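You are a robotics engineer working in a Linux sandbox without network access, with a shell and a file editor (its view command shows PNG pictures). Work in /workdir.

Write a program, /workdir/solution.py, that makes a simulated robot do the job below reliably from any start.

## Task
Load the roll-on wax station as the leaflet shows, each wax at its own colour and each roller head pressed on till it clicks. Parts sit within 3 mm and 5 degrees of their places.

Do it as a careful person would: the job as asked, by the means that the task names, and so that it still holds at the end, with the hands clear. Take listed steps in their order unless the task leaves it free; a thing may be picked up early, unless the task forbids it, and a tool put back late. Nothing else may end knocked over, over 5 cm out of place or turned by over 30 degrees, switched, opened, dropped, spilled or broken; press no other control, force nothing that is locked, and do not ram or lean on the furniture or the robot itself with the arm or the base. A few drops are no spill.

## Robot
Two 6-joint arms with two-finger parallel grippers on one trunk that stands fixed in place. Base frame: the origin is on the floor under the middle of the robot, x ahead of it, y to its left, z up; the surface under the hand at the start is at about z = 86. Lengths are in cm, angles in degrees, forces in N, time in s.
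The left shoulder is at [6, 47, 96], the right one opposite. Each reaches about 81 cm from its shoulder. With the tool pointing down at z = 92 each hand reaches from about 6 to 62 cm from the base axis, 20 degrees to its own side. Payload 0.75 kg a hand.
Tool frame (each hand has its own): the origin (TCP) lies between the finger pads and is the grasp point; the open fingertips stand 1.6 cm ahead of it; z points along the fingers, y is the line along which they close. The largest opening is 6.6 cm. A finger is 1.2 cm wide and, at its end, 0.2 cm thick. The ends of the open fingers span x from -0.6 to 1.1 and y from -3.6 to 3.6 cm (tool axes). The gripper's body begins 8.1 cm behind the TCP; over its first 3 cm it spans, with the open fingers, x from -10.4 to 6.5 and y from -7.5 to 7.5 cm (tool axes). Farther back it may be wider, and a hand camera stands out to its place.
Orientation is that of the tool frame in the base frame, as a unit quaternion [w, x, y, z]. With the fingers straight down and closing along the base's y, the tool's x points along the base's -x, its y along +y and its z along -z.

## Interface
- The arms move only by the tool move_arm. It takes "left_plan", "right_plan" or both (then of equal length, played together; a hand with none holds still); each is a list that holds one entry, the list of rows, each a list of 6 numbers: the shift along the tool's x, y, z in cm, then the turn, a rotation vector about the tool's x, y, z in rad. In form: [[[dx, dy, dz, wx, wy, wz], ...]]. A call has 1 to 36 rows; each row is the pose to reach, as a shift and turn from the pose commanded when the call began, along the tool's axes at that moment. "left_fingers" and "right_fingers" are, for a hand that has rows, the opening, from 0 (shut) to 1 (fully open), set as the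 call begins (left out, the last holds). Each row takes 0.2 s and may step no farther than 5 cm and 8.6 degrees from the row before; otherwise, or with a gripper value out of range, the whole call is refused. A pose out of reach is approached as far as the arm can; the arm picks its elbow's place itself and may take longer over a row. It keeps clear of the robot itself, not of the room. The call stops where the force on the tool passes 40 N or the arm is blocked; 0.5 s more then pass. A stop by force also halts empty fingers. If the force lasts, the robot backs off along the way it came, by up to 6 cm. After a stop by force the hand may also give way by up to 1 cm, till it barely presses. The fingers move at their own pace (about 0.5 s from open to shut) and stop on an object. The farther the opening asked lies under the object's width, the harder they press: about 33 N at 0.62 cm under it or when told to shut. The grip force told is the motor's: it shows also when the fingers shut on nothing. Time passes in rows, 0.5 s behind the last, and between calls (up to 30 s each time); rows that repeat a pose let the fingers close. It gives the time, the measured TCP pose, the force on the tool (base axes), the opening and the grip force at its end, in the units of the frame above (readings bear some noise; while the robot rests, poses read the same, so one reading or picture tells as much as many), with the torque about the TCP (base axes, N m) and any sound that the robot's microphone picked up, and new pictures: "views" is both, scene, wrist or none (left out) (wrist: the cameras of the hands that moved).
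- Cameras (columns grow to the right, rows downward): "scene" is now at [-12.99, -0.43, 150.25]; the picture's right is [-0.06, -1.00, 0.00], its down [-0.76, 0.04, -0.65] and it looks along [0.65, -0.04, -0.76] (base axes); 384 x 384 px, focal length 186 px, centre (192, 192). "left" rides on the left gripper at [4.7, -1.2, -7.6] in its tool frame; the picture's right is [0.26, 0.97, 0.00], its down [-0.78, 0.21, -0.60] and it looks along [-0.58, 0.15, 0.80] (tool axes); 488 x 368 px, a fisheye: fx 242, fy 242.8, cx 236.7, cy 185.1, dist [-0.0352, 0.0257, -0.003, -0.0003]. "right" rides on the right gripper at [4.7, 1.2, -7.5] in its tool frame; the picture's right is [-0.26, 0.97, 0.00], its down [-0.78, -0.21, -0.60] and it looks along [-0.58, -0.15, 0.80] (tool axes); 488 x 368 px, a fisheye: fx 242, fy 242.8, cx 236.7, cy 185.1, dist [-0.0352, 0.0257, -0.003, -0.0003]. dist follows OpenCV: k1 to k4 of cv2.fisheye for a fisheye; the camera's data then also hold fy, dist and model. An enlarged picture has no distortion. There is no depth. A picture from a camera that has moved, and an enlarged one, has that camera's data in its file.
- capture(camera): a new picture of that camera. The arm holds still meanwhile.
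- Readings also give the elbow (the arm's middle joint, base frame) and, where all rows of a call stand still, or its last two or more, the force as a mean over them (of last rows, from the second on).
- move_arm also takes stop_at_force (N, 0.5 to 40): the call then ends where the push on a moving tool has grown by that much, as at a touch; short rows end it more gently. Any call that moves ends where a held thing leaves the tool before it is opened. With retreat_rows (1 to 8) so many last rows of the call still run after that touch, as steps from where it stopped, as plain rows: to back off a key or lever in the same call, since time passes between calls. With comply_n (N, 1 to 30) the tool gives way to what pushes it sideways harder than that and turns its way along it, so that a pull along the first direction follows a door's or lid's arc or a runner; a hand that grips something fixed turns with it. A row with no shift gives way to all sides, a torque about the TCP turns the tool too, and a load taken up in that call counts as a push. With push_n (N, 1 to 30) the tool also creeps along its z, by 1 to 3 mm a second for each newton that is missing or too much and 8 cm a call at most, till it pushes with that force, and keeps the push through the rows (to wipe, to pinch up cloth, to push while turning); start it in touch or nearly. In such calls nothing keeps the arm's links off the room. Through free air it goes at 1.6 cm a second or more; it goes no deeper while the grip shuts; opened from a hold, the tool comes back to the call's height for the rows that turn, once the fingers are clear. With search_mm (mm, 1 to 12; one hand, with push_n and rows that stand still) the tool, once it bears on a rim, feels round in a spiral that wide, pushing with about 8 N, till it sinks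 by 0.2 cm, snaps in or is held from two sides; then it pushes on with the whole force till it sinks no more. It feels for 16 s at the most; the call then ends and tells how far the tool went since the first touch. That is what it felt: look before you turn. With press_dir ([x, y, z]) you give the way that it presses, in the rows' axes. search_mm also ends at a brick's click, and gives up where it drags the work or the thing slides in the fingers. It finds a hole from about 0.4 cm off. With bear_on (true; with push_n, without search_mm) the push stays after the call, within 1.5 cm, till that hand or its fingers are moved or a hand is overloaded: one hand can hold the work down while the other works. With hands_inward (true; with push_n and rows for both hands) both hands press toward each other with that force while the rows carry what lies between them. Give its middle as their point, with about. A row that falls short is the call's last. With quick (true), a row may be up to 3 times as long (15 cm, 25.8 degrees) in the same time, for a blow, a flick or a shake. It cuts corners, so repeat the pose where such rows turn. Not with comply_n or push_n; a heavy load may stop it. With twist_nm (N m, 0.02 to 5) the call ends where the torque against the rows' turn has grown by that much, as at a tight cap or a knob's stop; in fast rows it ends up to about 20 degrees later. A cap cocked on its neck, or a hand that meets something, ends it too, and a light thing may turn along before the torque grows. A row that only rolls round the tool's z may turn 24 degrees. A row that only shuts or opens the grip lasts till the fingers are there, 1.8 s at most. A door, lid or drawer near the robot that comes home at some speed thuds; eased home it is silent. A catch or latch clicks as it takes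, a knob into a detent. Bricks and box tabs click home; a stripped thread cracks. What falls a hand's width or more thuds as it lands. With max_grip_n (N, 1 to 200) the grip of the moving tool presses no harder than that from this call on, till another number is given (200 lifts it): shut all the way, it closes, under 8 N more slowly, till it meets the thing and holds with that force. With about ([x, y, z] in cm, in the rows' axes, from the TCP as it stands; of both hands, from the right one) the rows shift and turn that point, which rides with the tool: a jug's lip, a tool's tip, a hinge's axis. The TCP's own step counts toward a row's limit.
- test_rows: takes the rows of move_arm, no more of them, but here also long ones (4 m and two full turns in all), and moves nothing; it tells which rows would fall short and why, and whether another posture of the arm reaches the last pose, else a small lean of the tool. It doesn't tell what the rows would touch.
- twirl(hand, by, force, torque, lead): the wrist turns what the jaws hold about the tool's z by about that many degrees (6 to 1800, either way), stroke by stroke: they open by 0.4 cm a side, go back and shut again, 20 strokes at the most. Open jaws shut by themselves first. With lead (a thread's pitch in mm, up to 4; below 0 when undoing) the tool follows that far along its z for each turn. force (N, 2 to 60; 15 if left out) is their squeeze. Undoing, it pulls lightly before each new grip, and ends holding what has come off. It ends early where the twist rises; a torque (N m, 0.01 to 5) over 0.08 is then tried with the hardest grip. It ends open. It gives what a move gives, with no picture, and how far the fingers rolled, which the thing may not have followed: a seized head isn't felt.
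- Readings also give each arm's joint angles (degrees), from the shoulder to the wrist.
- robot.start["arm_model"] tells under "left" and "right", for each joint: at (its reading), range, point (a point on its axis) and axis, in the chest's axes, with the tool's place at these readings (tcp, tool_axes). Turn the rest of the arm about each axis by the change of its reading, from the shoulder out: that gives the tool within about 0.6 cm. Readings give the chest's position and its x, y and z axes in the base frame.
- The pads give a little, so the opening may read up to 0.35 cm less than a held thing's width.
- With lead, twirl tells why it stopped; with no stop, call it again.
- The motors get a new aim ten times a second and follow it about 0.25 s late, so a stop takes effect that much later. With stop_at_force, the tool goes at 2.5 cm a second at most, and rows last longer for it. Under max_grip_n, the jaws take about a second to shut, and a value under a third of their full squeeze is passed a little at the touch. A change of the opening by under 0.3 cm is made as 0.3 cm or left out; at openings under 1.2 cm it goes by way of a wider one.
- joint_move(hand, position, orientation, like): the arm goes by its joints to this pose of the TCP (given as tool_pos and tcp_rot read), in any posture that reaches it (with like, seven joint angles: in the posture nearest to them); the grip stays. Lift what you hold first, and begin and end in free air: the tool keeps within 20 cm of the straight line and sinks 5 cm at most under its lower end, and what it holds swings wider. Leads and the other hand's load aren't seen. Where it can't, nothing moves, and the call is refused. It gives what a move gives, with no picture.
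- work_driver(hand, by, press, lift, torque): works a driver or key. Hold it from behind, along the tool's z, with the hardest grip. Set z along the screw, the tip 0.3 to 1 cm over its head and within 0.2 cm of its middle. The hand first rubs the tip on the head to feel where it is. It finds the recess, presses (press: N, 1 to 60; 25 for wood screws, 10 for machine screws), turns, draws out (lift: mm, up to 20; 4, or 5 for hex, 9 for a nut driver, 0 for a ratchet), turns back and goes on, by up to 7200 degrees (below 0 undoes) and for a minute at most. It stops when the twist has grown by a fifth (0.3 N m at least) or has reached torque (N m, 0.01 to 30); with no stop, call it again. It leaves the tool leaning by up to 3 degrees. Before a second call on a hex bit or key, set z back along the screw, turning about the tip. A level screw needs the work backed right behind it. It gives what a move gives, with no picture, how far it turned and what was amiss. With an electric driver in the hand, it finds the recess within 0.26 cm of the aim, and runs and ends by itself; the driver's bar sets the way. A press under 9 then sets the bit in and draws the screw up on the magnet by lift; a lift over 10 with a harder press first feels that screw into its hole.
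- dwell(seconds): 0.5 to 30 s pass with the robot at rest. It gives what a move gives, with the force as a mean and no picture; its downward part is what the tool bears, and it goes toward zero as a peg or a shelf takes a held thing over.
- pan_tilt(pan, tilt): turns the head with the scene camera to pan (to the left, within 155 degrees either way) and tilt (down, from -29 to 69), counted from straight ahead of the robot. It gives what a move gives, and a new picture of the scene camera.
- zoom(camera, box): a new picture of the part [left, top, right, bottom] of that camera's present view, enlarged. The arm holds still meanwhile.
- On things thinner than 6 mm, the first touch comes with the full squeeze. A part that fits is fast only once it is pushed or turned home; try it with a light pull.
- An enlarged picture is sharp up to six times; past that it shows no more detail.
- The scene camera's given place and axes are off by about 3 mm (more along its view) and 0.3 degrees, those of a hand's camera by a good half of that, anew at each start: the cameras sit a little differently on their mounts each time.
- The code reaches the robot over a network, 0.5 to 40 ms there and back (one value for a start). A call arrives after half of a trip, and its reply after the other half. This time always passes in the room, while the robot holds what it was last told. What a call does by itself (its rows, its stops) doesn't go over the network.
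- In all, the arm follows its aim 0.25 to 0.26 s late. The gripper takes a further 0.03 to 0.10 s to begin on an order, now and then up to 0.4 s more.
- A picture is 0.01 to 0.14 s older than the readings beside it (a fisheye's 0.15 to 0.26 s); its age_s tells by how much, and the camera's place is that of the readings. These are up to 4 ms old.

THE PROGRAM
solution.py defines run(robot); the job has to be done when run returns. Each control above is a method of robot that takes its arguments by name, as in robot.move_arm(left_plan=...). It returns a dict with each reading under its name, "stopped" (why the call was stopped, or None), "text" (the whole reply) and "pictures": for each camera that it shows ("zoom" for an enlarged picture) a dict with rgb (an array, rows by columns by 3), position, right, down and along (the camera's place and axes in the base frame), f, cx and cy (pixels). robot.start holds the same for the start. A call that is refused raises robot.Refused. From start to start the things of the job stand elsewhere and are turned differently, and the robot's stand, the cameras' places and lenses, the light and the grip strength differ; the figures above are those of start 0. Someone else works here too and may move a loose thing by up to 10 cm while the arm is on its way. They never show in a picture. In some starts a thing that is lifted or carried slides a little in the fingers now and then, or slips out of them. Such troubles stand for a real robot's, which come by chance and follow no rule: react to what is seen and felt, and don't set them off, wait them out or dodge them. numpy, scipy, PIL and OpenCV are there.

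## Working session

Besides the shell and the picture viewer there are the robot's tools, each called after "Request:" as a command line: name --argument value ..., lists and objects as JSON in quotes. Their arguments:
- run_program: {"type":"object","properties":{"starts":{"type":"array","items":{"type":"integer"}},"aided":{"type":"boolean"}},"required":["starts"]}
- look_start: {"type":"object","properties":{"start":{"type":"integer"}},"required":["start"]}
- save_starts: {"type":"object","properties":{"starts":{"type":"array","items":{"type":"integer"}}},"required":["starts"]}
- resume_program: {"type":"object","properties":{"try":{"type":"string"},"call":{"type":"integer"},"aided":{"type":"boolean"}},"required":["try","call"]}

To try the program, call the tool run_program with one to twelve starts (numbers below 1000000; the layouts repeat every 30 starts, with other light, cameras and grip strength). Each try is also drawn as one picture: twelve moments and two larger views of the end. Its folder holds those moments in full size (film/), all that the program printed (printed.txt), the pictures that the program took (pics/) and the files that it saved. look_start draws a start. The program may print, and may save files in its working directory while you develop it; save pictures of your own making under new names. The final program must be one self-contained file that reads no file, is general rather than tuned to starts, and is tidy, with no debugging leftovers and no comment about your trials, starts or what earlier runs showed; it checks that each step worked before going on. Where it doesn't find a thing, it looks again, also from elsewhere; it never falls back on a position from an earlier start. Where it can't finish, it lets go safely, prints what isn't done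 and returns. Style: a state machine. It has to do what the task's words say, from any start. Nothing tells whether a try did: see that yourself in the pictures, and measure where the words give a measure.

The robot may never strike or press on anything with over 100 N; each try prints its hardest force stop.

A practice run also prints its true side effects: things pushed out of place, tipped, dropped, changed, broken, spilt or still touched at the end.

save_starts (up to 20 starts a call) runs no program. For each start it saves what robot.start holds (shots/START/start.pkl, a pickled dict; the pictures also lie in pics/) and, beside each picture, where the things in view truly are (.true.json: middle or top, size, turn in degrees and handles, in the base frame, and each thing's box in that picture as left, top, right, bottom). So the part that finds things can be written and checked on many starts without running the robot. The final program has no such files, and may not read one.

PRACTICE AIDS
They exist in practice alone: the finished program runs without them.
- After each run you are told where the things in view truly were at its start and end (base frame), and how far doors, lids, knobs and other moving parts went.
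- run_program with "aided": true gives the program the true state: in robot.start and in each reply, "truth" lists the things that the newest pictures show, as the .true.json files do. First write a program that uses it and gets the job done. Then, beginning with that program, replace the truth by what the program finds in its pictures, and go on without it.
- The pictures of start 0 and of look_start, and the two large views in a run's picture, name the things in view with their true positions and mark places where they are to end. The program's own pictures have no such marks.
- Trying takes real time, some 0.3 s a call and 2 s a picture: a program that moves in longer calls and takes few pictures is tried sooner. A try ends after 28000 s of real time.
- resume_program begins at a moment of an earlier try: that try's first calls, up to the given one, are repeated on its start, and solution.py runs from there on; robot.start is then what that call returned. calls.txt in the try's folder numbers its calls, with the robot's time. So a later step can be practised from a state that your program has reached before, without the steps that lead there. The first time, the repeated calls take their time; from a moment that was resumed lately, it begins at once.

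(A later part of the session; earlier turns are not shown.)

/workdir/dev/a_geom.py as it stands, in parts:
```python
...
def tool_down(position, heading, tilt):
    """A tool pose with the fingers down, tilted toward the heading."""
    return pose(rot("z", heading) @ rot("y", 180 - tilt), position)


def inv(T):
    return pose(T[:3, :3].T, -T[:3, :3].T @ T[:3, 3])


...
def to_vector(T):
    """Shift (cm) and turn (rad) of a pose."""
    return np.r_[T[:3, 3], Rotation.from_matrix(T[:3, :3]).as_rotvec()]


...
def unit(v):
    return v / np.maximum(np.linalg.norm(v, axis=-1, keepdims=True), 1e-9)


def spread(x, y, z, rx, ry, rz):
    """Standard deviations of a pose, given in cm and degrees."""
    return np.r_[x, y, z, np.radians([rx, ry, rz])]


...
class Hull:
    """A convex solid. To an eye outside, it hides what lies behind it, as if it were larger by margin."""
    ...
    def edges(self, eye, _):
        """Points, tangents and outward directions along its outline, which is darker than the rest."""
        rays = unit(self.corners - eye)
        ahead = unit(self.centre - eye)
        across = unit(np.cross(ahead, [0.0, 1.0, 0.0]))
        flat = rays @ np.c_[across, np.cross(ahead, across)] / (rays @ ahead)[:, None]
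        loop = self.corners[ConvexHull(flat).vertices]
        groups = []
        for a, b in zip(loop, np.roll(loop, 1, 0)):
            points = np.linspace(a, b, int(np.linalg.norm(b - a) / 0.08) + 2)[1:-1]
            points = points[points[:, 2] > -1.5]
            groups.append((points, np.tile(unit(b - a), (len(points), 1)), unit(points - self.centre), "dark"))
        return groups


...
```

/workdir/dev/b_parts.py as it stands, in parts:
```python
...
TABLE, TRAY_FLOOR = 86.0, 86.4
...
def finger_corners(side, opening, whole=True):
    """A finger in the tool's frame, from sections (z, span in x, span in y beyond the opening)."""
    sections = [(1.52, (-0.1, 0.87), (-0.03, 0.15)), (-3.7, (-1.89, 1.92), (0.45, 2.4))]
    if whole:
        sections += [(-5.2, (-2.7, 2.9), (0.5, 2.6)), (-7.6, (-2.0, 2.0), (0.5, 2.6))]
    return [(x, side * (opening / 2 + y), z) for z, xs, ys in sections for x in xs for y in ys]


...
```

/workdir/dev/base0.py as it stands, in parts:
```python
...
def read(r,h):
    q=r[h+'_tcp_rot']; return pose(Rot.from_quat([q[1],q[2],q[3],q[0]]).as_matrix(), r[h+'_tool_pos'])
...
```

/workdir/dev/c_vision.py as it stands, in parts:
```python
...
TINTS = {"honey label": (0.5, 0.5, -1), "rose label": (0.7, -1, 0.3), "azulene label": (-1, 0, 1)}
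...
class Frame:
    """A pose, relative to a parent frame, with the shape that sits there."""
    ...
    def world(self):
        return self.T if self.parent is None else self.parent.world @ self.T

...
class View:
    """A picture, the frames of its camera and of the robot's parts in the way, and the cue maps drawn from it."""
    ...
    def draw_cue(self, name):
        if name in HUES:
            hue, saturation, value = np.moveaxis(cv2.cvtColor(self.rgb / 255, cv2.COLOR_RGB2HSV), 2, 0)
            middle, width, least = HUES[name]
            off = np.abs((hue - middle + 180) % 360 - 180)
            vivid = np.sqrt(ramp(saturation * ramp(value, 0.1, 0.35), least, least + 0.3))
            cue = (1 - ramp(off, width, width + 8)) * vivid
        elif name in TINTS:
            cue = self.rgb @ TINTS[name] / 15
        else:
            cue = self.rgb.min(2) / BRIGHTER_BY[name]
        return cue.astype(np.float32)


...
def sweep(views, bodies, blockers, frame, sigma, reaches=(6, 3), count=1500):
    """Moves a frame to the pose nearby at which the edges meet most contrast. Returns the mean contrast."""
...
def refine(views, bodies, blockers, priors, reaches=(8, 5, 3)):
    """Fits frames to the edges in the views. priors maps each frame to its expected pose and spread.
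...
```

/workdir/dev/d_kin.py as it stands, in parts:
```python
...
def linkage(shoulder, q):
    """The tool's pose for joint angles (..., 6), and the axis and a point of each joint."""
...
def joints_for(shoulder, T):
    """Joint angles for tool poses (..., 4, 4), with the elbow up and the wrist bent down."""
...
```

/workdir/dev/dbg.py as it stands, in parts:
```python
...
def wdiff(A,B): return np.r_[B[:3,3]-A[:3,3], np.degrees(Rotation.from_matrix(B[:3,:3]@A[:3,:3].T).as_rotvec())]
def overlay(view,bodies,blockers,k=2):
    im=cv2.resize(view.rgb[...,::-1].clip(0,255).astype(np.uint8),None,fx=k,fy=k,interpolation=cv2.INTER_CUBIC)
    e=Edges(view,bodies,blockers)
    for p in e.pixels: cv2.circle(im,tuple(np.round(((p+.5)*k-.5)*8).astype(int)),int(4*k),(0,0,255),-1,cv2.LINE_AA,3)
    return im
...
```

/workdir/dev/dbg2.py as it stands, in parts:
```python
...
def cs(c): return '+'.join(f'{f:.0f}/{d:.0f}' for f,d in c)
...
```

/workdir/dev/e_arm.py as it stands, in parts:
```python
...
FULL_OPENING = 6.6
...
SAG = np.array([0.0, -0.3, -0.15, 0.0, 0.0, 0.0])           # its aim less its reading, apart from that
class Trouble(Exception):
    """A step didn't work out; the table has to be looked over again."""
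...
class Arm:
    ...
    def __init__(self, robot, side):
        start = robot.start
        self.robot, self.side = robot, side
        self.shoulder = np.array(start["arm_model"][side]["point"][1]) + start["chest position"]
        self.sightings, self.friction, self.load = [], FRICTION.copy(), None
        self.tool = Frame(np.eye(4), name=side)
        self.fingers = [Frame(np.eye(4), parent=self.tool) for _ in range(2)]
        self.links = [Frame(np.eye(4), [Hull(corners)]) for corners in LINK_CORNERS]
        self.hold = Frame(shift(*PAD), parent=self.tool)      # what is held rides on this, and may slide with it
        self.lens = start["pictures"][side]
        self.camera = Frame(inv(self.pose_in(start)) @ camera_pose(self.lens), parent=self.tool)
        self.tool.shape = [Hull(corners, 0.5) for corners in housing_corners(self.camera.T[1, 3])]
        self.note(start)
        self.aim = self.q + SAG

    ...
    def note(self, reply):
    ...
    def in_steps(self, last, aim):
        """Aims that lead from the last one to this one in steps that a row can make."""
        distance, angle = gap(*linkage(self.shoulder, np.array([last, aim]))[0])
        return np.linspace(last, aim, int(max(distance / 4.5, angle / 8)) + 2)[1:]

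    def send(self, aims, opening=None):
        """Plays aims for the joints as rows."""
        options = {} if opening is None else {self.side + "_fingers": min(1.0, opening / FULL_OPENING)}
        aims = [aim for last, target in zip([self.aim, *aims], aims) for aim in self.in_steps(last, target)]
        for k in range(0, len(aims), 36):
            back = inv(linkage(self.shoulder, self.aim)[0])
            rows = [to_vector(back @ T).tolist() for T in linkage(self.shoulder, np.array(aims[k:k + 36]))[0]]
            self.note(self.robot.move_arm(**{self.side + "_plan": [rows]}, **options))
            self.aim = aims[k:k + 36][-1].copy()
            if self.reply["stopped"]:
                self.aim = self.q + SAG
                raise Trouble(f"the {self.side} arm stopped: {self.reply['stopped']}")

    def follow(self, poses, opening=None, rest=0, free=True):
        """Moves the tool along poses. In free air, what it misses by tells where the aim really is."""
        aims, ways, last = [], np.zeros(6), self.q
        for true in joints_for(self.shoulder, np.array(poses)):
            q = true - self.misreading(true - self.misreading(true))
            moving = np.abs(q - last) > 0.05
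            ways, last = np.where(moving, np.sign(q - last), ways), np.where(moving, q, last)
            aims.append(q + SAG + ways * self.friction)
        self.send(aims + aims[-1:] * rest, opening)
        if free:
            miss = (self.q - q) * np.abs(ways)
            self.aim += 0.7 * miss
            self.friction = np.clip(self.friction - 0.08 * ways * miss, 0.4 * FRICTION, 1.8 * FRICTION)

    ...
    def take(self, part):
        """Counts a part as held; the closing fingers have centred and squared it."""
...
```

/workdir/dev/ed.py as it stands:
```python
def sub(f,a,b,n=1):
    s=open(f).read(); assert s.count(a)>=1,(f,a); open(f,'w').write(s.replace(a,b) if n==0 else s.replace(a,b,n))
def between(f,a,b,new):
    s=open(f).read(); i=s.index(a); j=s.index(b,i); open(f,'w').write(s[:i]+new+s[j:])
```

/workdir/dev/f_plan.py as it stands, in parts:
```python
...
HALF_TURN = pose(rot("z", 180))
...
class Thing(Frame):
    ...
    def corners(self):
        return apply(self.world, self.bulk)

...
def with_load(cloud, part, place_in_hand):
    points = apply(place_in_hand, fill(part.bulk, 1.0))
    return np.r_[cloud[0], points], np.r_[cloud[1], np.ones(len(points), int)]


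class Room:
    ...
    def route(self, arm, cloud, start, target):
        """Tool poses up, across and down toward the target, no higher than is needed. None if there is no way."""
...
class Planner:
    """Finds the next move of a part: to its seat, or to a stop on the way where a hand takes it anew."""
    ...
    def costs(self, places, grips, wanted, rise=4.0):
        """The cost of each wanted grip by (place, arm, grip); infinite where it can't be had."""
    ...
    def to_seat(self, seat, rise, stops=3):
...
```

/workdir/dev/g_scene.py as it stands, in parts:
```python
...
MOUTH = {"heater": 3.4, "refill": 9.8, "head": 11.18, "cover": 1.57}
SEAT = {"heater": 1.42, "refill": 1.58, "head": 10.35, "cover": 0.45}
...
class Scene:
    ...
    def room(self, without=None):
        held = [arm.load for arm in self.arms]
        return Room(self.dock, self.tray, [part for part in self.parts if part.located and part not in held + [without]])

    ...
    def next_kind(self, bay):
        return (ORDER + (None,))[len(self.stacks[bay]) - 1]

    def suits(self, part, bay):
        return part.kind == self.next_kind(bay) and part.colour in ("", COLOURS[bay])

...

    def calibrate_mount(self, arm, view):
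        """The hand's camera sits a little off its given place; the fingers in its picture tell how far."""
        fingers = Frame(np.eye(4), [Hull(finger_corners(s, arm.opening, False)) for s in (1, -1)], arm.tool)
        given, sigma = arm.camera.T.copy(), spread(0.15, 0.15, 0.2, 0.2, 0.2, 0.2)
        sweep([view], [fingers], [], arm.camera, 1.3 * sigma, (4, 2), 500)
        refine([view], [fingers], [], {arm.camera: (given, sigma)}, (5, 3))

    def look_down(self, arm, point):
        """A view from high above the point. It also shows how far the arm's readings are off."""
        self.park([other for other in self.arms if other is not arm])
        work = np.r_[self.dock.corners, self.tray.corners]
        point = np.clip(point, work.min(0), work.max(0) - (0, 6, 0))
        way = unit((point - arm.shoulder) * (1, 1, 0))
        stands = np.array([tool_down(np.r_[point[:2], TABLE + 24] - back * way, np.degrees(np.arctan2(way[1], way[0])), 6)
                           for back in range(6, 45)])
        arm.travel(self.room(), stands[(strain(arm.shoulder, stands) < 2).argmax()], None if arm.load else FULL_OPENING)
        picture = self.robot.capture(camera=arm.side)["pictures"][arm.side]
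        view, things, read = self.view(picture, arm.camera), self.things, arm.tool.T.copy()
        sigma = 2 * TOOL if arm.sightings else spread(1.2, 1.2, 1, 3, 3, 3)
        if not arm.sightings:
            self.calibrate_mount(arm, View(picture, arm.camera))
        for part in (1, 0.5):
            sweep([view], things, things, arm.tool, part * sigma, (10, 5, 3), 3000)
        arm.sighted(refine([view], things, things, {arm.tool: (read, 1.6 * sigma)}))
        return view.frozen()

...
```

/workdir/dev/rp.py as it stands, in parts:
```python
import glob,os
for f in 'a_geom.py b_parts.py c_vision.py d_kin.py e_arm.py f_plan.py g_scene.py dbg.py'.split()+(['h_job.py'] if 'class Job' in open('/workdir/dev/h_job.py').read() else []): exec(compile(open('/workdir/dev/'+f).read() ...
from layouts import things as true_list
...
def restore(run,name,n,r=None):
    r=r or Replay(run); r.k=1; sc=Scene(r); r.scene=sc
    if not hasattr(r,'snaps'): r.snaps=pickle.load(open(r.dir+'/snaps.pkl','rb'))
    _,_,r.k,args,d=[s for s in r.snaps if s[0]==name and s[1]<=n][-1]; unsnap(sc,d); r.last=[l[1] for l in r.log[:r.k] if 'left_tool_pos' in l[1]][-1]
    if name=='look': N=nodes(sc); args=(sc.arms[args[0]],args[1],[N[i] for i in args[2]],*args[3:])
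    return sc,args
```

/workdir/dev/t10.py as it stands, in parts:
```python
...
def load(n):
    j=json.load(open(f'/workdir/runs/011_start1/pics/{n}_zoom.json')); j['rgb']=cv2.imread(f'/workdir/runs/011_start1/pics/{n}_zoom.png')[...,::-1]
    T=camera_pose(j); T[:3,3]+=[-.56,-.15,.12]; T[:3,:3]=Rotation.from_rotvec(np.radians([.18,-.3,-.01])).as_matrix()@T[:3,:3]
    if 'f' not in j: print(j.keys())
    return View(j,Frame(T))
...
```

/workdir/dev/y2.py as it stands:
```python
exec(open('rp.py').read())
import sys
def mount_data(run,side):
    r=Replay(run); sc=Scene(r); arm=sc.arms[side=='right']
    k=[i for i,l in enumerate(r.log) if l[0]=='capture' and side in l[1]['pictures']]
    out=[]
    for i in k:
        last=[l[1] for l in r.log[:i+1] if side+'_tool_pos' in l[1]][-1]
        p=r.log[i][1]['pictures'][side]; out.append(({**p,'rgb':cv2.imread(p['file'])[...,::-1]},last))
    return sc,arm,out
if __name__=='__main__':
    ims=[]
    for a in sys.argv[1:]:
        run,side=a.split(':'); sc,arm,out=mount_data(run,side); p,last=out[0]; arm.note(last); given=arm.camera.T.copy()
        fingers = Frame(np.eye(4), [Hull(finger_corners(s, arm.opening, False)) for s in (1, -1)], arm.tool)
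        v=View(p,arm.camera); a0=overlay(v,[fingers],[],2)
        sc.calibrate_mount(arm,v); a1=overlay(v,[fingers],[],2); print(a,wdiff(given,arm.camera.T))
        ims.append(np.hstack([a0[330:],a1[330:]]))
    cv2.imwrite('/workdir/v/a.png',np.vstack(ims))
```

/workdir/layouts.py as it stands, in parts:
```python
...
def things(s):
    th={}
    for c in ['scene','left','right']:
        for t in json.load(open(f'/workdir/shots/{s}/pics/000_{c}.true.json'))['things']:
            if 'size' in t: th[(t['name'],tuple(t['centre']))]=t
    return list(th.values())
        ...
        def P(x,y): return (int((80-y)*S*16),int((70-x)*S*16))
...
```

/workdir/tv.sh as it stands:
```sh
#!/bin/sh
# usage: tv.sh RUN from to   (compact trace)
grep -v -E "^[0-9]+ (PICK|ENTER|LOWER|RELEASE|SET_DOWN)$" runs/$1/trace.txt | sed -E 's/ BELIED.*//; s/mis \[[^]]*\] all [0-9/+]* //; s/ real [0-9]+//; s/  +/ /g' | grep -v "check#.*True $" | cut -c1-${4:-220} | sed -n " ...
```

View /workdir/v/a.png

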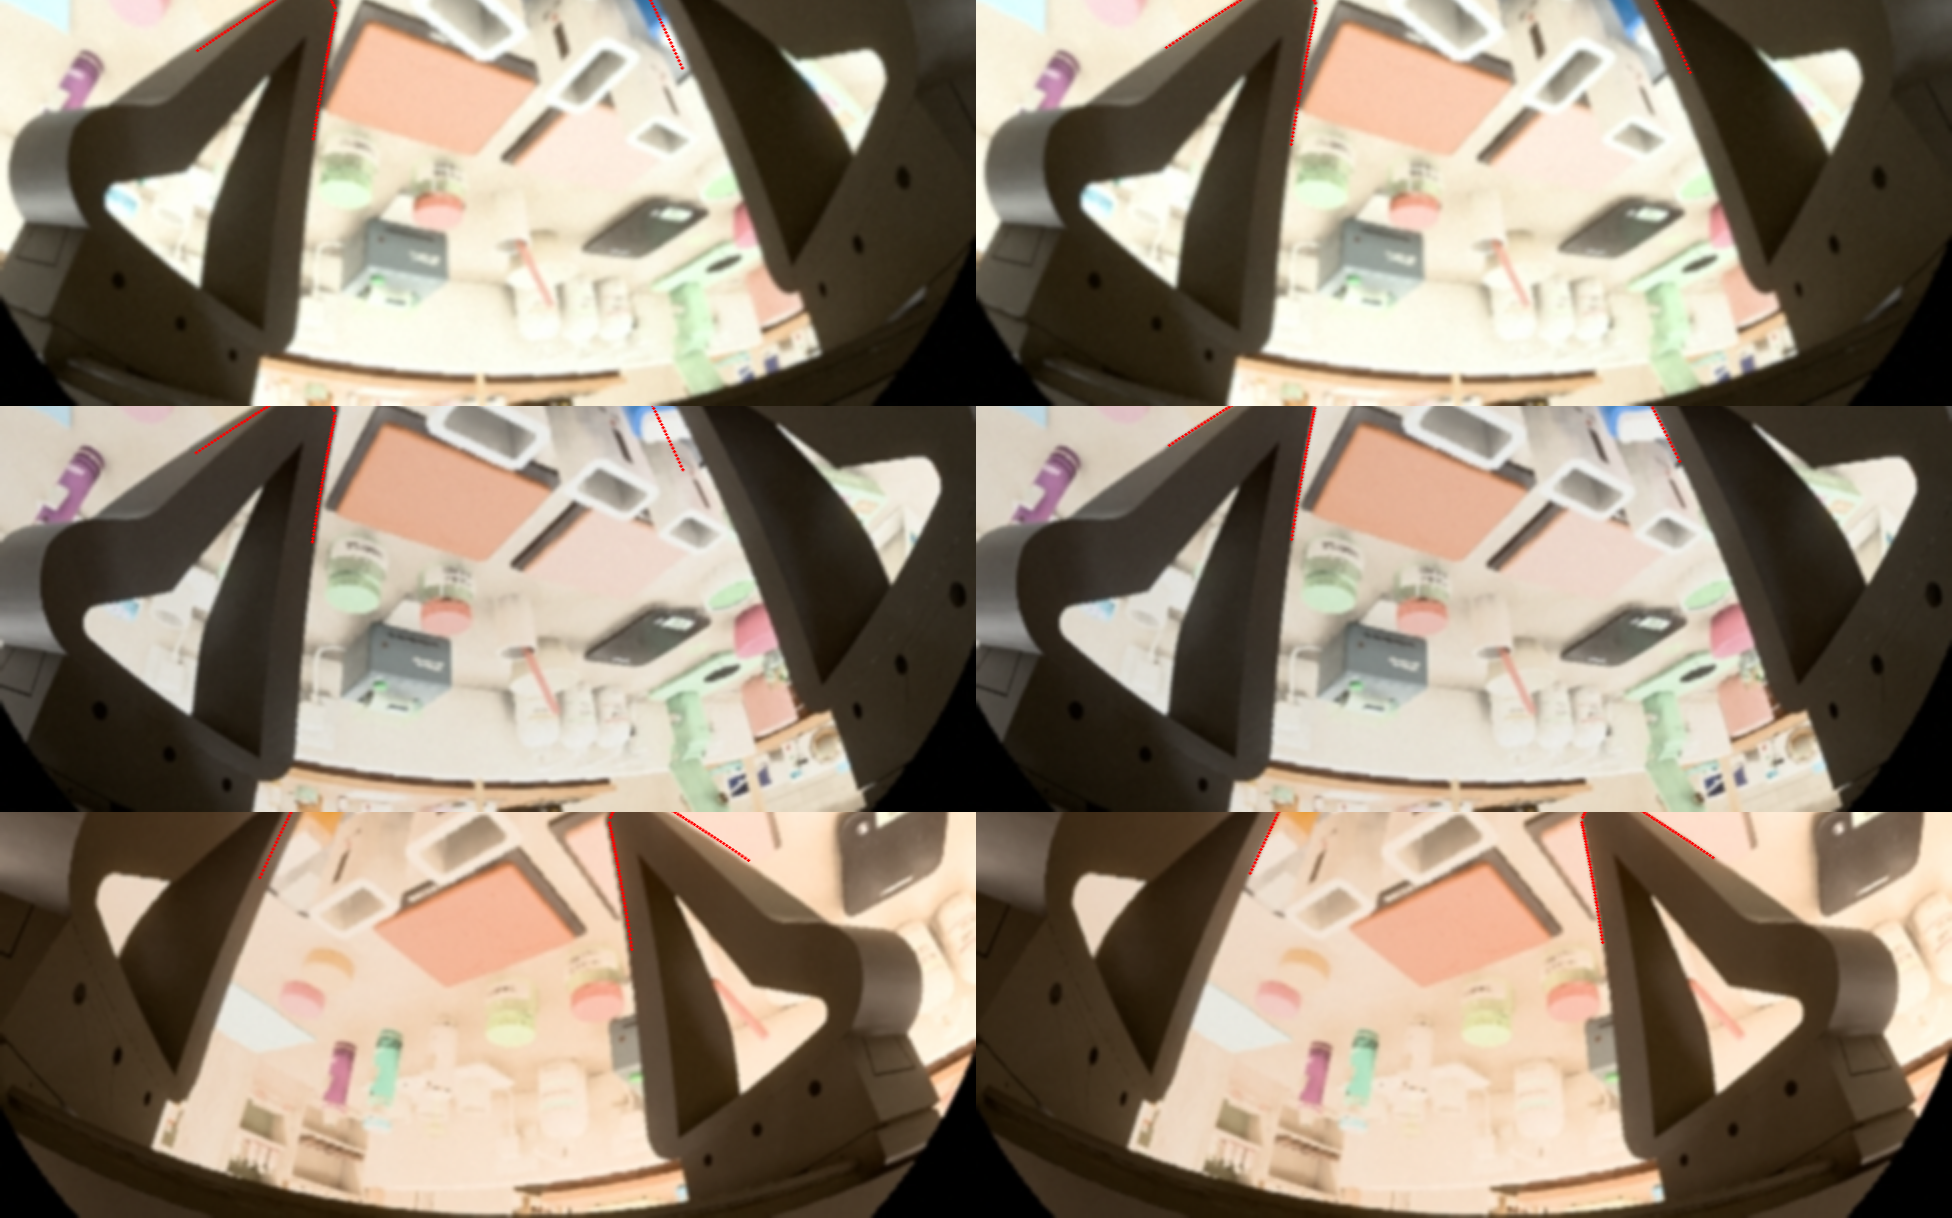

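```bash
cd /workdir/dev; cat > y3.py <<'E'
import sys; args=sys.argv[1:]; __name__='x'
exec(open('y2.py').read())
ims=[]
for a in args:
    run,side=a.split(':'); sc,arm,out=mount_data(run,side); p,last=out[0]; arm.note(last); given=arm.camera.T.copy()
    fingers = Frame(np.eye(4), [Hull(finger_corners(s, arm.opening, False)) for s in (1, -1)], arm.tool)
    v=View(p,arm.camera); sc.calibrate_mount(arm,v); a1=overlay(v,[fingers],[],2); print(a,wdiff(given,arm.camera.T),arm.opening)
    a0=overlay(View(arm.lens,arm.camera),[fingers],[],2)
    ims.append(np.hstack([a0[200:500],a1[200:500]]))
cv2.imwrite('/workdir/v/a.png',np.vstack(ims))
E
OMP_NUM_THREADS=1 python3 y3.py 019_start75:right 019_start66:right 019_start63:left 018_start45:right
```

```text
019_start75:right [-.32 -.41 .55 .35 .01 -.63] 6.6
019_start66:right [-.3 -.28 .25 -.02 -.06 .21] 6.59
019_start63:left [.23 -.13 -.45 .03 .05 -.13] 6.6
018_start45:right [.1 .16 -.19 -.24 .08 .39] 6.6
```

View /workdir/v/a.png

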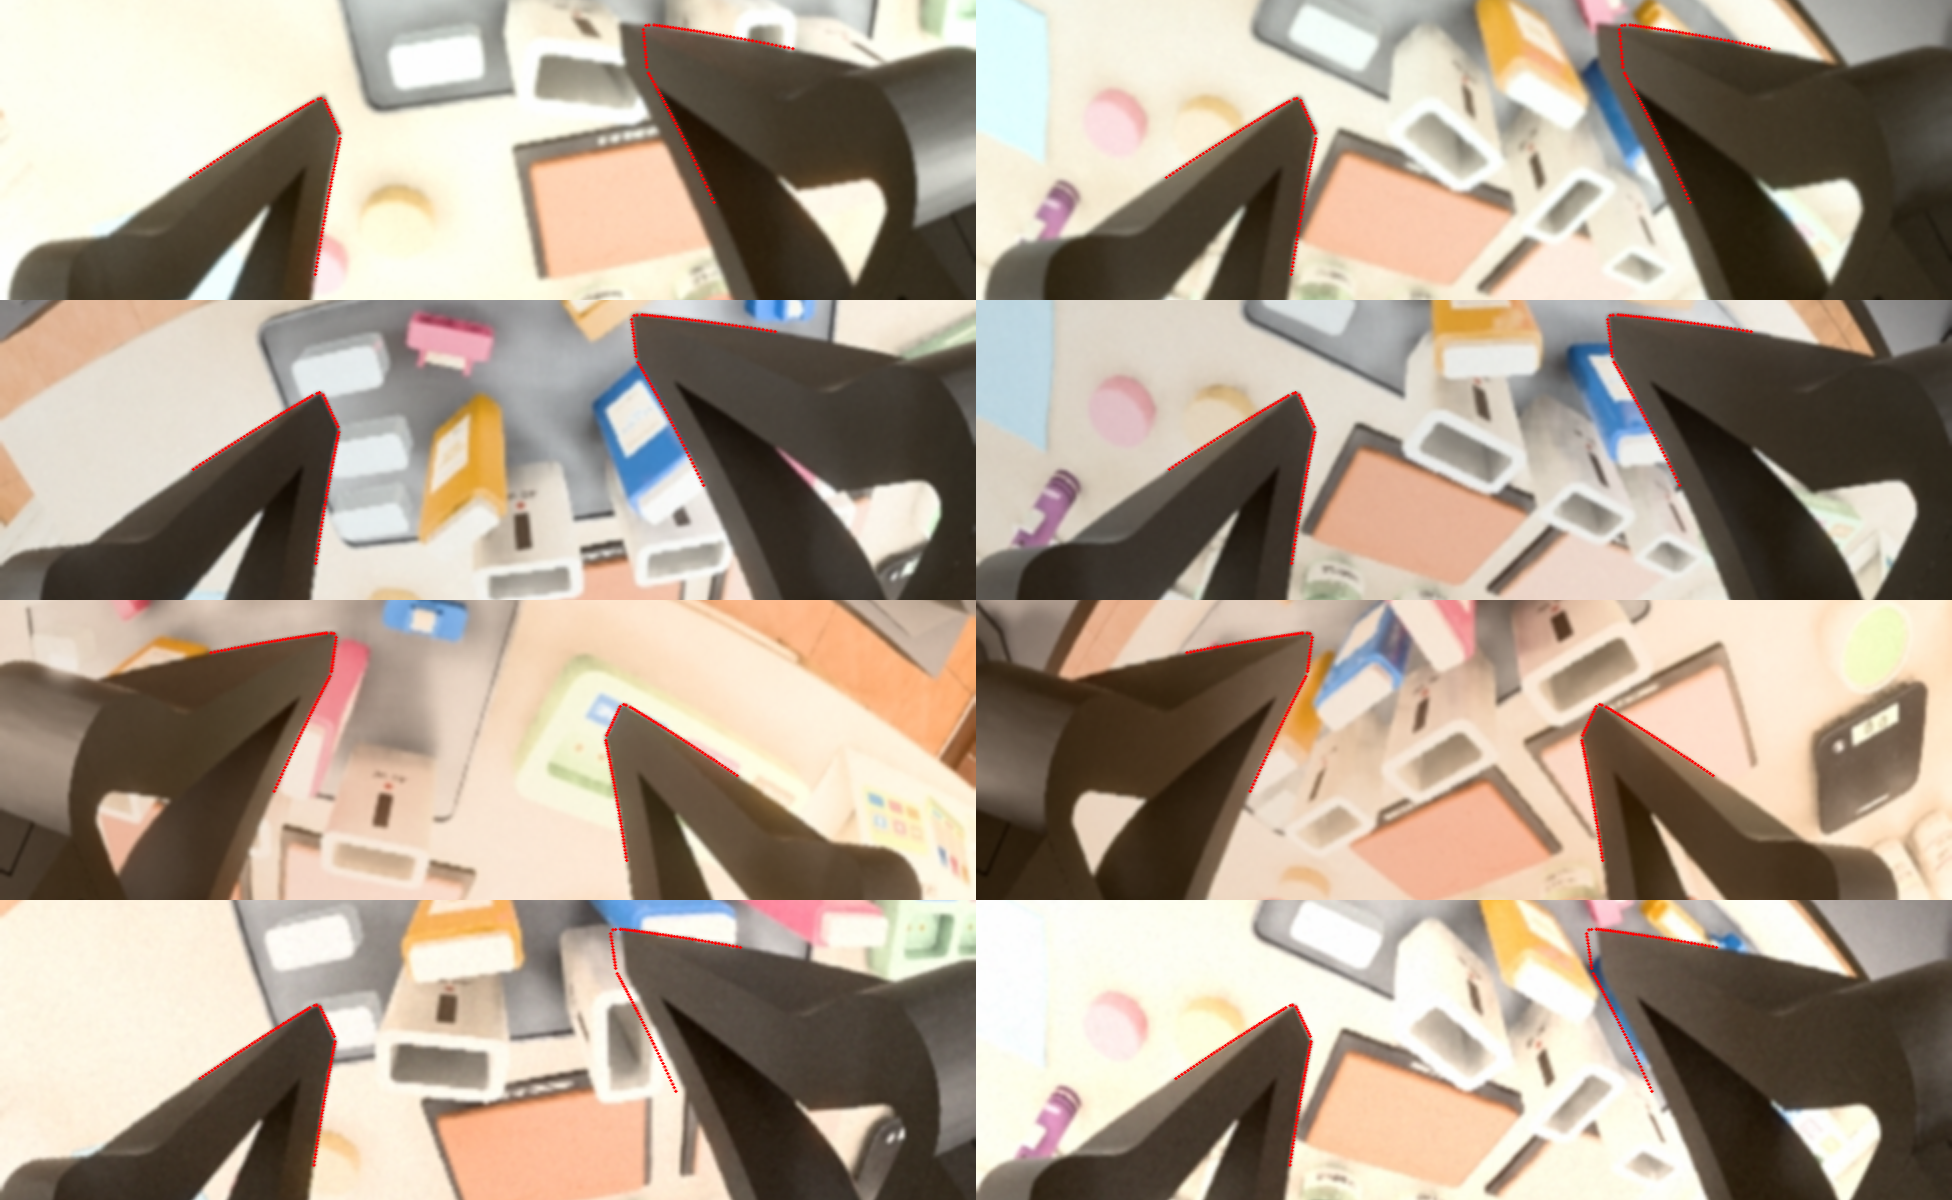

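```bash
cd /workdir/dev; mkdir -p old/v19; cp [a-h]_*.py old/v19/; python3 - <<'E'
from ed import *
sub('a_geom.py','unit(points - self.centre), "dark"))','unit(points - self.centre), "black"))')
sub('c_vision.py','''        elif name in TINTS:
            cue = self.rgb @ TINTS[name] / 15
''','''        elif name in TINTS:
            cue = self.rgb @ TINTS[name] / 15
        elif name == "black":
            cue = self.rgb.max(2) / -50
''')
E
cat > y4.py <<'E'
import sys; args=sys.argv[1:]; __name__='x'
exec(open('y2.py').read())
def cal(arm,given,pics):
    arm.camera.T=given.copy()
    fingers = Frame(np.eye(4), [Hull(finger_corners(s, arm.opening, False)) for s in (1, -1)], arm.tool)
    sigma = spread(0.15, 0.15, 0.2, 0.2, 0.2, 0.2); views=[View(p,arm.camera) for p in pics]
    sweep(views, [fingers], [], arm.camera, 1.3 * sigma, (8,4, 2), 1500)
    t=refine(views, [fingers], [], {arm.camera: (given, sigma)}, (5, 3))[fingers]
    return wdiff(given,arm.camera.T),t
for run in sorted(glob.glob('/workdir/runs/01[689]_*')):
  for side in('left','right'):
    run=os.path.basename(run); sc,arm,out=mount_data(run,side); p,last=out[0]; arm.note(last); given=arm.camera.T.copy()
    R=[cal(arm,given,ps) for ps in([arm.lens],[p],[arm.lens,p])]
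    old=wdiff(given,pickle.load(open(f'/workdir/runs/{run}/snaps.pkl','rb'))[-1][4]['arms'][side=='right'][3])
    print(run,side[0],R[2][0][:3],cs(R[2][1]) if 'cs' in globals() else R[2][1].astype(int).tolist(),'dev %.2f %.2f old %.2f'%tuple(np.linalg.norm((x-R[2][0])[:3]) for x in(R[0][0],R[1][0],old)))
E
OMP_NUM_THREADS=1 python3 y4.py
```

```text
016_start0 l [-.04 .02 .04] [[192, 192], [192, 192]] dev 0.01 0.01 old 0.01
016_start0 r [-.04 -.01 .01] [[191, 192], [192, 192]] dev 0.00 0.01 old 0.01
016_start12 l [.1 .06 -.07] [[192, 192], [192, 192]] dev 0.01 0.00 old 0.00
016_start12 r [-.1 -.01 .25] [[192, 192], [190, 192]] dev 0.01 0.01 old 0.01
016_start13 l [-.09 .04 -.1] [[192, 192], [191, 192]] dev 0.01 0.01 old 0.01
016_start13 r [-.1 .1 .01] [[190, 192], [191, 192]] dev 0.01 0.01 old 0.00
016_start14 l [-.16 -.14 .29] [[191, 192], [192, 192]] dev 0.00 0.00 old 0.00
016_start14 r [.14 .01 .09] [[187, 192], [184, 192]] dev 0.01 0.01 old 0.01
016_start2 l [.08 .31 .11] [[192, 192], [189, 192]] dev 0.01 0.00 old 0.00
016_start2 r [-.06 .03 -.29] [[192, 192], [192, 192]] dev 0.01 0.01 old 0.01
016_start4 l [.22 .11 -.15] [[192, 192], [188, 192]] dev 0.02 0.02 old 0.02
016_start4 r [.06 .09 -.04] [[192, 192], [182, 192]] dev 0.01 0.01 old 0.01
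016_start6 l [.13 -.14 -.34] [[192, 192], [191, 192]] dev 0.01 0.00 old 0.00
016_start6 r [.05 .13 -.11] [[181, 192], [192, 192]] dev 0.01 0.01 old 0.02
016_start7 l [-0 .06 .07] [[192, 192], [187, 192]] dev 0.00 0.01 old 0.01
016_start7 r [.02 .09 -.13] [[190, 192], [192, 192]] dev 0.00 0.01 old 0.01
016_start8 l [-.05 .08 .01] [[190, 192], [191, 192]] dev 0.01 0.01 old 0.01
016_start8 r [-.13 -.21 .17] [[185, 192], [192, 192]] dev 0.01 0.00 old 0.00
016_start9 l [-.1 .01 .08] [[189, 192], [185, 192]] dev 0.02 0.02 old 0.02
016_start9 r [-.16 -.13 .22] [[191, 192], [192, 192]] dev 0.01 0.01 old 0.01
018_start31 l [.14 -.14 -.17] [[192, 192], [182, 192]] dev 0.01 0.00 old 0.00
018_start31 r [-.1 -.04 .36] [[192, 192], [189, 192]] dev 0.00 0.01 old 0.02
018_start33 l [.12 .16 -.18] [[183, 192], [189, 192]] dev 0.01 0.01 old 0.02
018_start33 r [-.11 -.01 .17] [[192, 192], [187, 192]] dev 0.01 0.01 old 0.01
018_start35 l [.28 -.14 -.14] [[192, 192], [191, 192]] dev 0.00 0.01 old 0.01
018_start35 r [.37 .08 -.29] [[191, 192], [176, 192]] dev 0.03 0.02 old 0.02
018_start38 l [.19 -.14 -.21] [[187, 192], [191, 192]] dev 0.01 0.01 old 0.01
018_start38 r [0 -.15 -.02] [[183, 192], [192, 192]] dev 0.01 0.01 old 0.00
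018_start40 l [-.04 -.04 -.09] [[192, 192], [187, 192]] dev 0.01 0.01 old 0.01
018_start40 r [-.24 -.07 .25] [[192, 192], [184, 192]] dev 0.01 0.01 old 0.01
018_start41 l [-.13 -.07 .18] [[192, 192], [189, 192]] dev 0.00 0.00 old 0.00
018_start41 r [.06 -.19 .04] [[192, 192], [190, 192]] dev 0.02 0.02 old 0.02
018_start42 l [-.05 -.18 .06] [[192, 192], [192, 192]] dev 0.00 0.00 old 0.00
018_start42 r [0 .08 .22] [[192, 192], [191, 192]] dev 0.00 0.01 old 0.01
018_start45 l [.18 .13 -.16] [[192, 192], [187, 192]] dev 0.01 0.01 old 0.01
018_start45 r [0 .03 .14] [[191, 192], [183, 192]] dev 0.01 0.00 old 0.37
018_start46 l [.11 .04 -.1] [[192, 192], [191, 192]] dev 0.00 0.01 old 0.01
018_start46 r [.28 0 -.25] [[192, 192], [188, 192]] dev 0.02 0.01 old 0.01
018_start47 l [.01 .09 -.12] [[192, 192], [192, 192]] dev 0.01 0.01 old 0.01
018_start47 r [.29 -.05 -.27] [[184, 192], [190, 192]] dev 0.01 0.01 old 0.01
018_start48 l [-.01 .07 .06] [[192, 192], [192, 192]] dev 0.01 0.01 old 0.01
018_start48 r [-.05 .13 -.01] [[192, 192], [174, 192]] dev 0.02 0.03 old 0.03
018_start49 l [.04 .01 -.14] [[191, 192], [192, 192]] dev 0.00 0.01 old 0.01
018_start49 r [.1 -.14 .32] [[190, 192], [187, 192]] dev 0.00 0.01 old 0.01
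019_start49 l [.04 .01 -.14] [[191, 192], [192, 192]] dev 0.00 0.00 old 0.00
019_start49 r [.1 -.14 .32] [[190, 192], [184, 192]] dev 0.00 0.01 old 0.01
019_start60 l [.28 -.09 -.1] [[192, 192], [192, 192]] dev 0.01 0.00 old 0.00
019_start60 r [-.2 -.02 .22] [[192, 192], [188, 192]] dev 0.00 0.01 old 0.01
019_start62 l [-.06 .13 .25] [[192, 192], [186, 192]] dev 0.01 0.01 old 0.01
019_start62 r [.05 -.08 -.07] [[191, 192], [192, 192]] dev 0.01 0.01 old 0.01
019_start63 l [.23 -.14 -.46] [[192, 192], [190, 192]] dev 0.01 0.01 old 0.01
019_start63 r [.06 .03 -.01] [[192, 192], [167, 192]] dev 0.01 0.03 old 0.01
019_start64 l [-.06 .05 -.04] [[192, 192], [189, 192]] dev 0.01 0.01 old 0.02
019_start64 r [-.17 .11 -.09] [[189, 192], [189, 192]] dev 0.01 0.01 old 0.01
019_start66 l [.1 -.17 -.11] [[185, 192], [192, 192]] dev 0.01 0.01 old 0.01
019_start66 r [-.3 -.27 .25] [[186, 192], [191, 192]] dev 0.02 0.01 old 0.01
019_start67 l [.12 .04 -.17] [[192, 192], [187, 192]] dev 0.00 0.00 old 0.00
019_start67 r [-.01 -.04 -.14] [[191, 192], [192, 192]] dev 0.00 0.01 old 0.01
019_start69 l [.17 .19 .02] [[189, 192], [187, 192]] dev 0.01 0.01 old 0.01
019_start69 r [.28 .11 -.16] [[187, 192], [188, 192]] dev 0.01 0.01 old 0.01
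019_start73 l [.33 .11 -.3] [[191, 192], [192, 192]] dev 0.01 0.00 old 0.00
019_start73 r [-.07 -.14 .1] [[192, 192], [192, 192]] dev 0.01 0.00 old 0.00
019_start74 l [-.24 .03 .31] [[186, 192], [192, 192]] dev 0.01 0.00 old 0.00
019_start74 r [.02 -0 -.13] [[192, 192], [191, 192]] dev 0.00 0.01 old 0.01
019_start75 l [-.04 -.06 -.12] [[192, 192], [185, 192]] dev 0.00 0.01 old 0.02
019_start75 r [-.1 -.1 -.18] [[191, 192], [184, 192]] dev 0.01 0.01 old 0.83
019_start79 l [.12 .07 -.05] [[192, 192], [192, 192]] dev 0.01 0.01 old 0.01
019_start79 r [.11 -.13 -.21] [[186, 192], [190, 192]] dev 0.01 0.01 old 0.01
```

```bash
cd /workdir/dev; python3 - <<'E'
from ed import *
between('g_scene.py','    def calibrate_mount(','    def look_down(','''    def calibrate_mount(self, arm, pictures):
        """The hand's camera sits a little off its given place; the open fingers in its pictures tell how far."""
        fingers = Frame(np.eye(4), [Hull(finger_corners(s, arm.opening, False)) for s in (1, -1)], arm.tool)
        views = [View(picture, arm.camera) for picture in pictures]
        given, sigma = arm.camera.T.copy(), spread(0.15, 0.15, 0.2, 0.2, 0.2, 0.2)
        sweep(views, [fingers], [], arm.camera, 1.3 * sigma, (8, 4, 2))
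        refine(views, [fingers], [], {arm.camera: (given, sigma)}, (5, 3))

''')
sub('g_scene.py','self.calibrate_mount(arm, View(picture, arm.camera))','self.calibrate_mount(arm, [arm.lens, picture])')
sub('e_arm.py','''        self.sightings, self.friction''','''        self.ranges = np.delete(start["arm_model"][side]["range"], 2, 0).T + [[1], [-1]]
        self.sightings, self.friction''')
between('e_arm.py','    def send(','    def follow(','''    def send(self, aims, opening=None):
        """Plays aims for the joints as rows, and sees that the arm has got to the last of them."""
        options = {} if opening is None else {self.side + "_fingers": min(1.0, opening / FULL_OPENING)}
        aims = np.clip(aims, *self.ranges)
        aims = [aim for last, target in zip([self.aim, *aims], aims) for aim in self.in_steps(last, target)]
        for k in range(0, len(aims), 36):
            back = inv(linkage(self.shoulder, self.aim)[0])
            rows = [to_vector(back @ T).tolist() for T in linkage(self.shoulder, np.array(aims[k:k + 36]))[0]]
            self.note(self.robot.move_arm(**{self.side + "_plan": [rows]}, **options))
            self.aim = aims[k:k + 36][-1].copy()
            if self.reply["stopped"] or "out of reach" in self.reply["text"] or np.abs(self.aim - self.q).max() > 8:
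                self.aim = self.q + SAG
                raise Trouble(f"the {self.side} arm stopped: {self.reply['stopped'] or 'short of its aim'}")

''')
E
cd ..; for r in runs/01[3-9]_*; do grep -l "out of reach" $r/trace.txt; done; ./tv.sh 019_start49 1 400 200 | tail -32; cat dev/p1.py | head -30
```

```text
runs/017_start17/trace.txt
runs/019_start75/trace.txt
760 check#96 True ccove:253/364
760 look#97 l | cover [-.08 .01 0][-0 .2 -.2] 137/137+48/52 | tool [.09 -.01 .33][-.4 .2 -.5] 43/91+0/0
778 check#98 True hhead:179/286 rhead:95/155 ahead:81/129 ccove:64/166
778 look#99 l | dock [.05 -.04 -.03][.2 -.1 0] 74/75+79/93 | refill [-.04 .05 .11][-0 0 -.5] 13/16+15/16 | tool [-.04 .04 -.01][-.1 .1 0] 42/95+24/82 | hold [.15 .02 -.12][-.4 -.2 .2] 54/84+75/80
782 look#100 l | dock [0 .02 -.03][.2 -.1 0] 49/50+107/128 | refill [-.01 .03 .09][-.1 -.1 -.4] 15/16+15/16 | tool [.02 -.02 .03][-.1 -0 .1] 17/95+23/83 | hold [.01 0 .01][.1 .3 .1] 65/86+60/78
789 go [.13 -.09 -.04 -.39 -.48 .34] F [.2 1.4 8] w 2.73
790 steer [.13 -.09 -.06 -.36 -.54 .1] F [1.5 -.1 7.3] w 2.73
790 steer [-.09 .03 -.53 .11 .39 -.24] F [-.2 -.2 2.9] w 2.73
791 go [.14 -.03 -.57 -.05 -.02 .12] F [4.9 -.5 4.1] w 2.73
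792 steer [.01 .03 -.89 .05 .11 .33] F [7.1 -1.5 2.8] w 2.73
793 steer [-.05 -0 -1.06 -.1 -.07 -.37] F [7 -1.9 2.9] w 2.73
794 steer [.02 -.07 -1.05 -.25 -.43 -.44] F [5.4 -.5 5.7] w 2.73
794 steer [.03 -.09 -1.06 -.43 -.29 .11] F [1.6 .7 4.8] w 2.73
795 steer [.03 -.08 -1.06 -.35 -.17 .25] F [-.3 .7 6.2] w 2.73
796 steer [.03 -.07 -1.07 -.35 -.17 .25] F [3.3 -.7 10.6] w 2.73
796 go [-.14 -.05 -1.04 -.37 .3 .13] F [-3.1 0 -4.7] w 2.73
800 look#101 l | cover [-.01 .03 .01][-.1 .3 .6] 112/116+119/125 | tool [.02 0 -.02][-0 -.1 -.1] 51/91+29/96
800 check#102 True hhead:105/236 rhead:88/147 ahead:71/116
800 MOVE cover [31.82 -16.03 87.64] left final [30.94 37.34 99.83] tilt 40 w 2.8 cost 4.1 call 521
833 look#104 l | cover [-.08 -0 -.02][-0 .2 -.2] 101/116+84/96 | tool [.16 .08 .1][.4 -.4 .7] 42/91+38/38
851 check#105 True hhead:152/286 rhead:96/155 ahead:84/129 ccove:13/90
851 look#106 l | dock [-.01 -.01 -.02][.1 -.1 -.1] 104/104+45/48 | refill [-.01 .04 .09][.1 .1 -.7] 14/16+15/15 | tool [.21 .04 -.22][-0 -.2 0] 21/95+20/96 | hold [.19 .03 -.06][.3 -.1 .2] 71/81+85/87
855 look#107 l | dock [-.01 .01 -.03][.1 -.1 -0] 93/95+75/77 | refill [-.01 .03 .08][.1 .1 -.7] 10/16+15/15 | tool [-.02 -.05 -.03][0 .1 -0] 42/95+44/96 | hold [.01 -.01 -0][.2 -.1 .2] 71/81+73/86
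861 go [.06 0 -.38 .24 .14 .6] F [0 .6 3.8] w 2.73
862 go [.07 .01 -.76 .32 .22 .57] F [.8 .6 4.2] w 2.73
863 steer [-.03 -.09 -.94 -.2 -.22 -.39] F [.7 .9 4.1] w 2.73
864 steer [.04 -.09 -1 -.55 -.17 -.23] F [-.1 -1.1 5.6] w 2.73
864 steer [.14 -.08 -1.03 -.58 -.08 .51] F [.9 1.9 9.3] w 2.73
865 go [.11 -.1 -1.02 -.67 .2 .58] F [3.8 .4 .4] w 2.73
868 look#108 l | cover [-.02 -.05 .03][-.4 .2 .2] 93/116+115/126 | tool [.06 .01 .03][-0 -.1 -.2] 50/91+21/96
868 check#109 True rrefi:14/23 hhead:147/286 rhead:21/136 ahead:44/81
868 FINISH
exec(open('rp.py').read())
class R:
    def __init__(s,n): s.start=pickle.load(open(f'/workdir/shots/{n}/start.pkl','rb'))
    def pan_tilt(s,**k): return s.start
for s in map(int,sys.argv[1:]):
    j=Job(R(s)); sc=j.scene; B=truth_things(true_list(s))
    for t in sc.missing:
        b=[b for b in B if b.name==t.name][0]; B.remove(b); t.T=b.T; t.located=True
    out=[]; t0=time.time()
    while len(out)<34 and j.plan() is State.PICK:
        m=j.move; p=m.part; kind=p.kind; tl=np.degrees(np.arcsin(-(p.T@m.grip.take)[2,0])); arm=m.arm
        out.append(f"{kind[:2] if kind!='head' else 'hd'}{m.arm.side[0].upper()}{tl:.0f}{'w' if m.grip.width>4 else ''}:{m.cost:.0f}"+('' if m.final else f'>({m.goal[0,3]:.0f},{m.goal[1,3]:.0f}{"T" if m.goal[2,3]<86.3 else ""})'))
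        park=tool_down((24, 38 if arm.side == "left" else -38, TABLE + 31), 0, 0); cl=hand_cloud(arm,m.grip.opening)
        if sc.room().route(arm,cl,park,shift(z=3)@p.T@m.grip.take) is None: out.append('!in')
        p.T=m.goal.copy(); p.clicked=m.final and kind=="head"
        if sc.room().route(arm,cl,shift(z=3)@p.T@m.grip.put,park) is None: out.append('!out')
    print(s,[len(k) for k in sc.stacks],len(out),f'{time.time()-t0:.0f}s',' '.join(out),flush=True)grep: runs/013_start0/trace.txt: No such file or directory
grep: runs/013_start11/trace.txt: No such file or directory
grep: runs/013_start14/trace.txt: No such file or directory
grep: runs/013_start4/trace.txt: No such file or directory
grep: runs/013_start5/trace.txt: No such file or directory
grep: runs/013_start9/trace.txt: No such file or directory
```

```bash
cd /workdir/dev; cat > y5.py <<'E'
exec(open('rp.py').read())
import sys
sc,args=restore(sys.argv[1],'choose_move',int(sys.argv[2])); kind=args[0]
for t in sc.things: print(t.name,t.middle,'yaw %.0f'%np.degrees(np.arctan2(t.world[1,0],t.world[0,0])),'up',t.world[2,:3])
print('tray',sc.tray.corners.min(0),sc.tray.corners.max(0))
for bay in range(3):
    if sc.next_kind(bay)!=kind: continue
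    seat=sc.seat(bay); print('seat',seat[:3,3])
    for part in sc.loose:
        if not sc.suits(part,bay): continue
        t0=time.time(); P=Planner(sc,part); print(part.name,'start grips',np.isfinite(P.start).sum(1),P.start.min(1))
        places=np.array([seat,seat@HALF_TURN]); c=P.costs(places,P.put,P.fitting,MOUTH[kind]-SEAT[kind]+2)
        print('seat grips',np.isfinite(c).sum(2).tolist(),c.min(2).tolist())
        for pl,k,g in np.argwhere(np.isfinite(c)):
            T=places[pl]@P.put[g]; arm=P.arms[k]; cloud=with_load(P.clouds[arm,P.grips[g].opening],part,inv(P.take[g]))
            print(pl,k,g,c[pl,k,g].round(1),joints_for(arm.shoulder,T).round(),'start',P.start[k,g].round(1), 'route from park', P.room.route(arm,cloud,tool_down((24,38,TABLE+31),0,0),T) is not None)
        m=P.to_seat(seat,MOUTH[kind]-SEAT[kind]+2); print(m and (m.cost,m.arm.side,m.goal[:3,3],m.final),time.time()-t0)
E
OMP_NUM_THREADS=1 python3 y5.py 019_start49 999; grep -A22 "truly, at the end" ../runs/019_start49/*.txt | head -0
```

```text
dock [32 37.36 87.67] yaw 91 up [0 0 1]
tray [32.1 -1.32 86.45] yaw 89 up [0 0 1]
honey refill [31.12 29.3 94.68] yaw 91 up [.01 -0 1]
rose refill [30.97 37.33 94.67] yaw 91 up [0 -0 1]
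azulene refill [30.9 45.38 94.57] yaw 90 up [-.01 .01 1]
heater [31 37.34 92.31] yaw 92 up [0 -0 1]
heater [30.88 45.34 92.25] yaw -90 up [0 -.01 1]
heater [31.16 29.33 92.31] yaw -89 up [-0 -0 1]
honey head [31.11 29.26 100.83] yaw 91 up [.01 -0 1]
rose head [30.96 37.32 100.82] yaw 91 up [0 -0 1]
azulene head [30.97 45.43 100.72] yaw -90 up [.01 -.01 1]
cover [30.96 37.32 101.17] yaw 91 up [0 -0 1]
cover [31.11 29.26 101.18] yaw 91 up [.01 -0 1]
cover [61.61 37.93 87.13] yaw -90 up [-0 1 -.01]
tray [21.38 -22.05 86] [42.82 19.41 86.91]
seat [30.96 45.42 99.77]
cover start grips [0 0] [inf inf]
seat grips [[7, 0], [7, 0]] [[0.1627214252948761, inf], [0.1627214252948761, inf]]
0 0 21 2.1 [-30 -11 118 33 94 -124] start inf route from park True
0 0 23 0.3 [-25 -14 118 26 90 -117] start inf route from park True
0 0 25 0.2 [-18 -17 117 18 87 -110] start inf route from park True
0 0 79 2.1 [-30 -11 117 33 95 -123] start inf route from park True
0 0 81 1.8 [-25 -14 117 26 91 -117] start inf route from park True
0 0 83 1.7 [-18 -17 117 18 88 -110] start inf route from park True
0 0 85 1.7 [-10 -19 117 9 85 -101] start inf route from park True
1 0 32 0.2 [-18 -17 117 18 87 -110] start inf route from park True
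1 0 34 0.3 [-25 -14 118 26 90 -117] start inf route from park True
1 0 36 2.1 [-30 -11 118 33 94 -124] start inf route from park True
1 0 88 1.7 [-10 -19 117 9 85 -101] start inf route from park True
1 0 90 1.7 [-18 -17 117 18 88 -110] start inf route from park True
1 0 92 1.8 [-25 -14 117 26 91 -117] start inf route from park True
1 0 94 2.1 [-30 -11 117 33 95 -123] start inf route from park True
None 27.324476957321167
```

```bash
cd /workdir; ./tv.sh 019_start49 1 400 200 | grep -E "find#|SEARCH|FOUND|LOST|TROUB|down#"; python3 - <<'E'
import sys; sys.path.insert(0,'/workdir')
from layouts import things
for t in things(19):
    if 'size' in t and ('dust' in t['name'] or 'cart' in t['name'] or 'refill' in t['name']): print(t['name'],t['centre'],t['yaw'])
E
```

```text
0 SEARCH
13 find#0 ('dock', 'tray') missing []
13 find#1 ('refill', 'heater') missing []
55 down#2 right [.1 -.1 0 1.3 .5 -2.2] 875/1049
67 down#3 left [-1.3 -1.8 2.5 .5 -2.7 2.3] 1059/1290
67 find#4 ('heater', 'refill', 'head', 'cover') missing []
101 LOST cover [20.91 -5.5 87.76]
101 TROUBLE Trouble('something has been moved')
114 SEARCH
115 find#7 ('refill', 'heater') missing []
119 down#8 right [.2 -.3 .3 1.3 .2 -2.2] 1277/1525
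132 down#9 left [-1.3 -1.6 2.3 .4 -2.7 2.3] 1519/1789
132 find#10 ('heater', 'refill', 'head', 'cover') missing ['cover']
148 down#11 right [-.1 -.4 .5 1.5 .1 -2.4] 699/934
160 down#12 left [-1.2 -2.6 4.3 .6 -3.8 2.6] 1154/1434
160 find#13 ('heater', 'refill', 'head', 'cover') missing ['cover']
160 SEARCH
182 find#14 ('refill', 'heater') missing []
190 down#15 right [.4 -.1 -.1 1.3 .6 -1.8] 1260/1587
202 down#16 left [-2.1 -1.6 1.6 .6 -2.1 1.4] 1653/2050
202 FOUND cover [61.61 37.93 87.13] up [-0 1 -.01]
202 find#17 ('heater', 'refill', 'head', 'cover') missing []
cartridge heater [40.7, 11.6, 91.3] -96.0
honey wax refill [31.3, -5.8, 92.0] -67.0
dust cover [26.0, -16.1, 87.7] -91.0
cartridge heater [38.7, 3.2, 91.3] -91.0
rose wax refill [32.4, 13.1, 92.0] -91.0
dust cover [32.2, -16.3, 87.7] -91.0
cartridge heater [38.4, -6.6, 91.3] -91.0
azulene wax refill [31.2, 3.2, 92.0] -166.0
dust cover [38.4, -16.5, 87.7] -91.0
```

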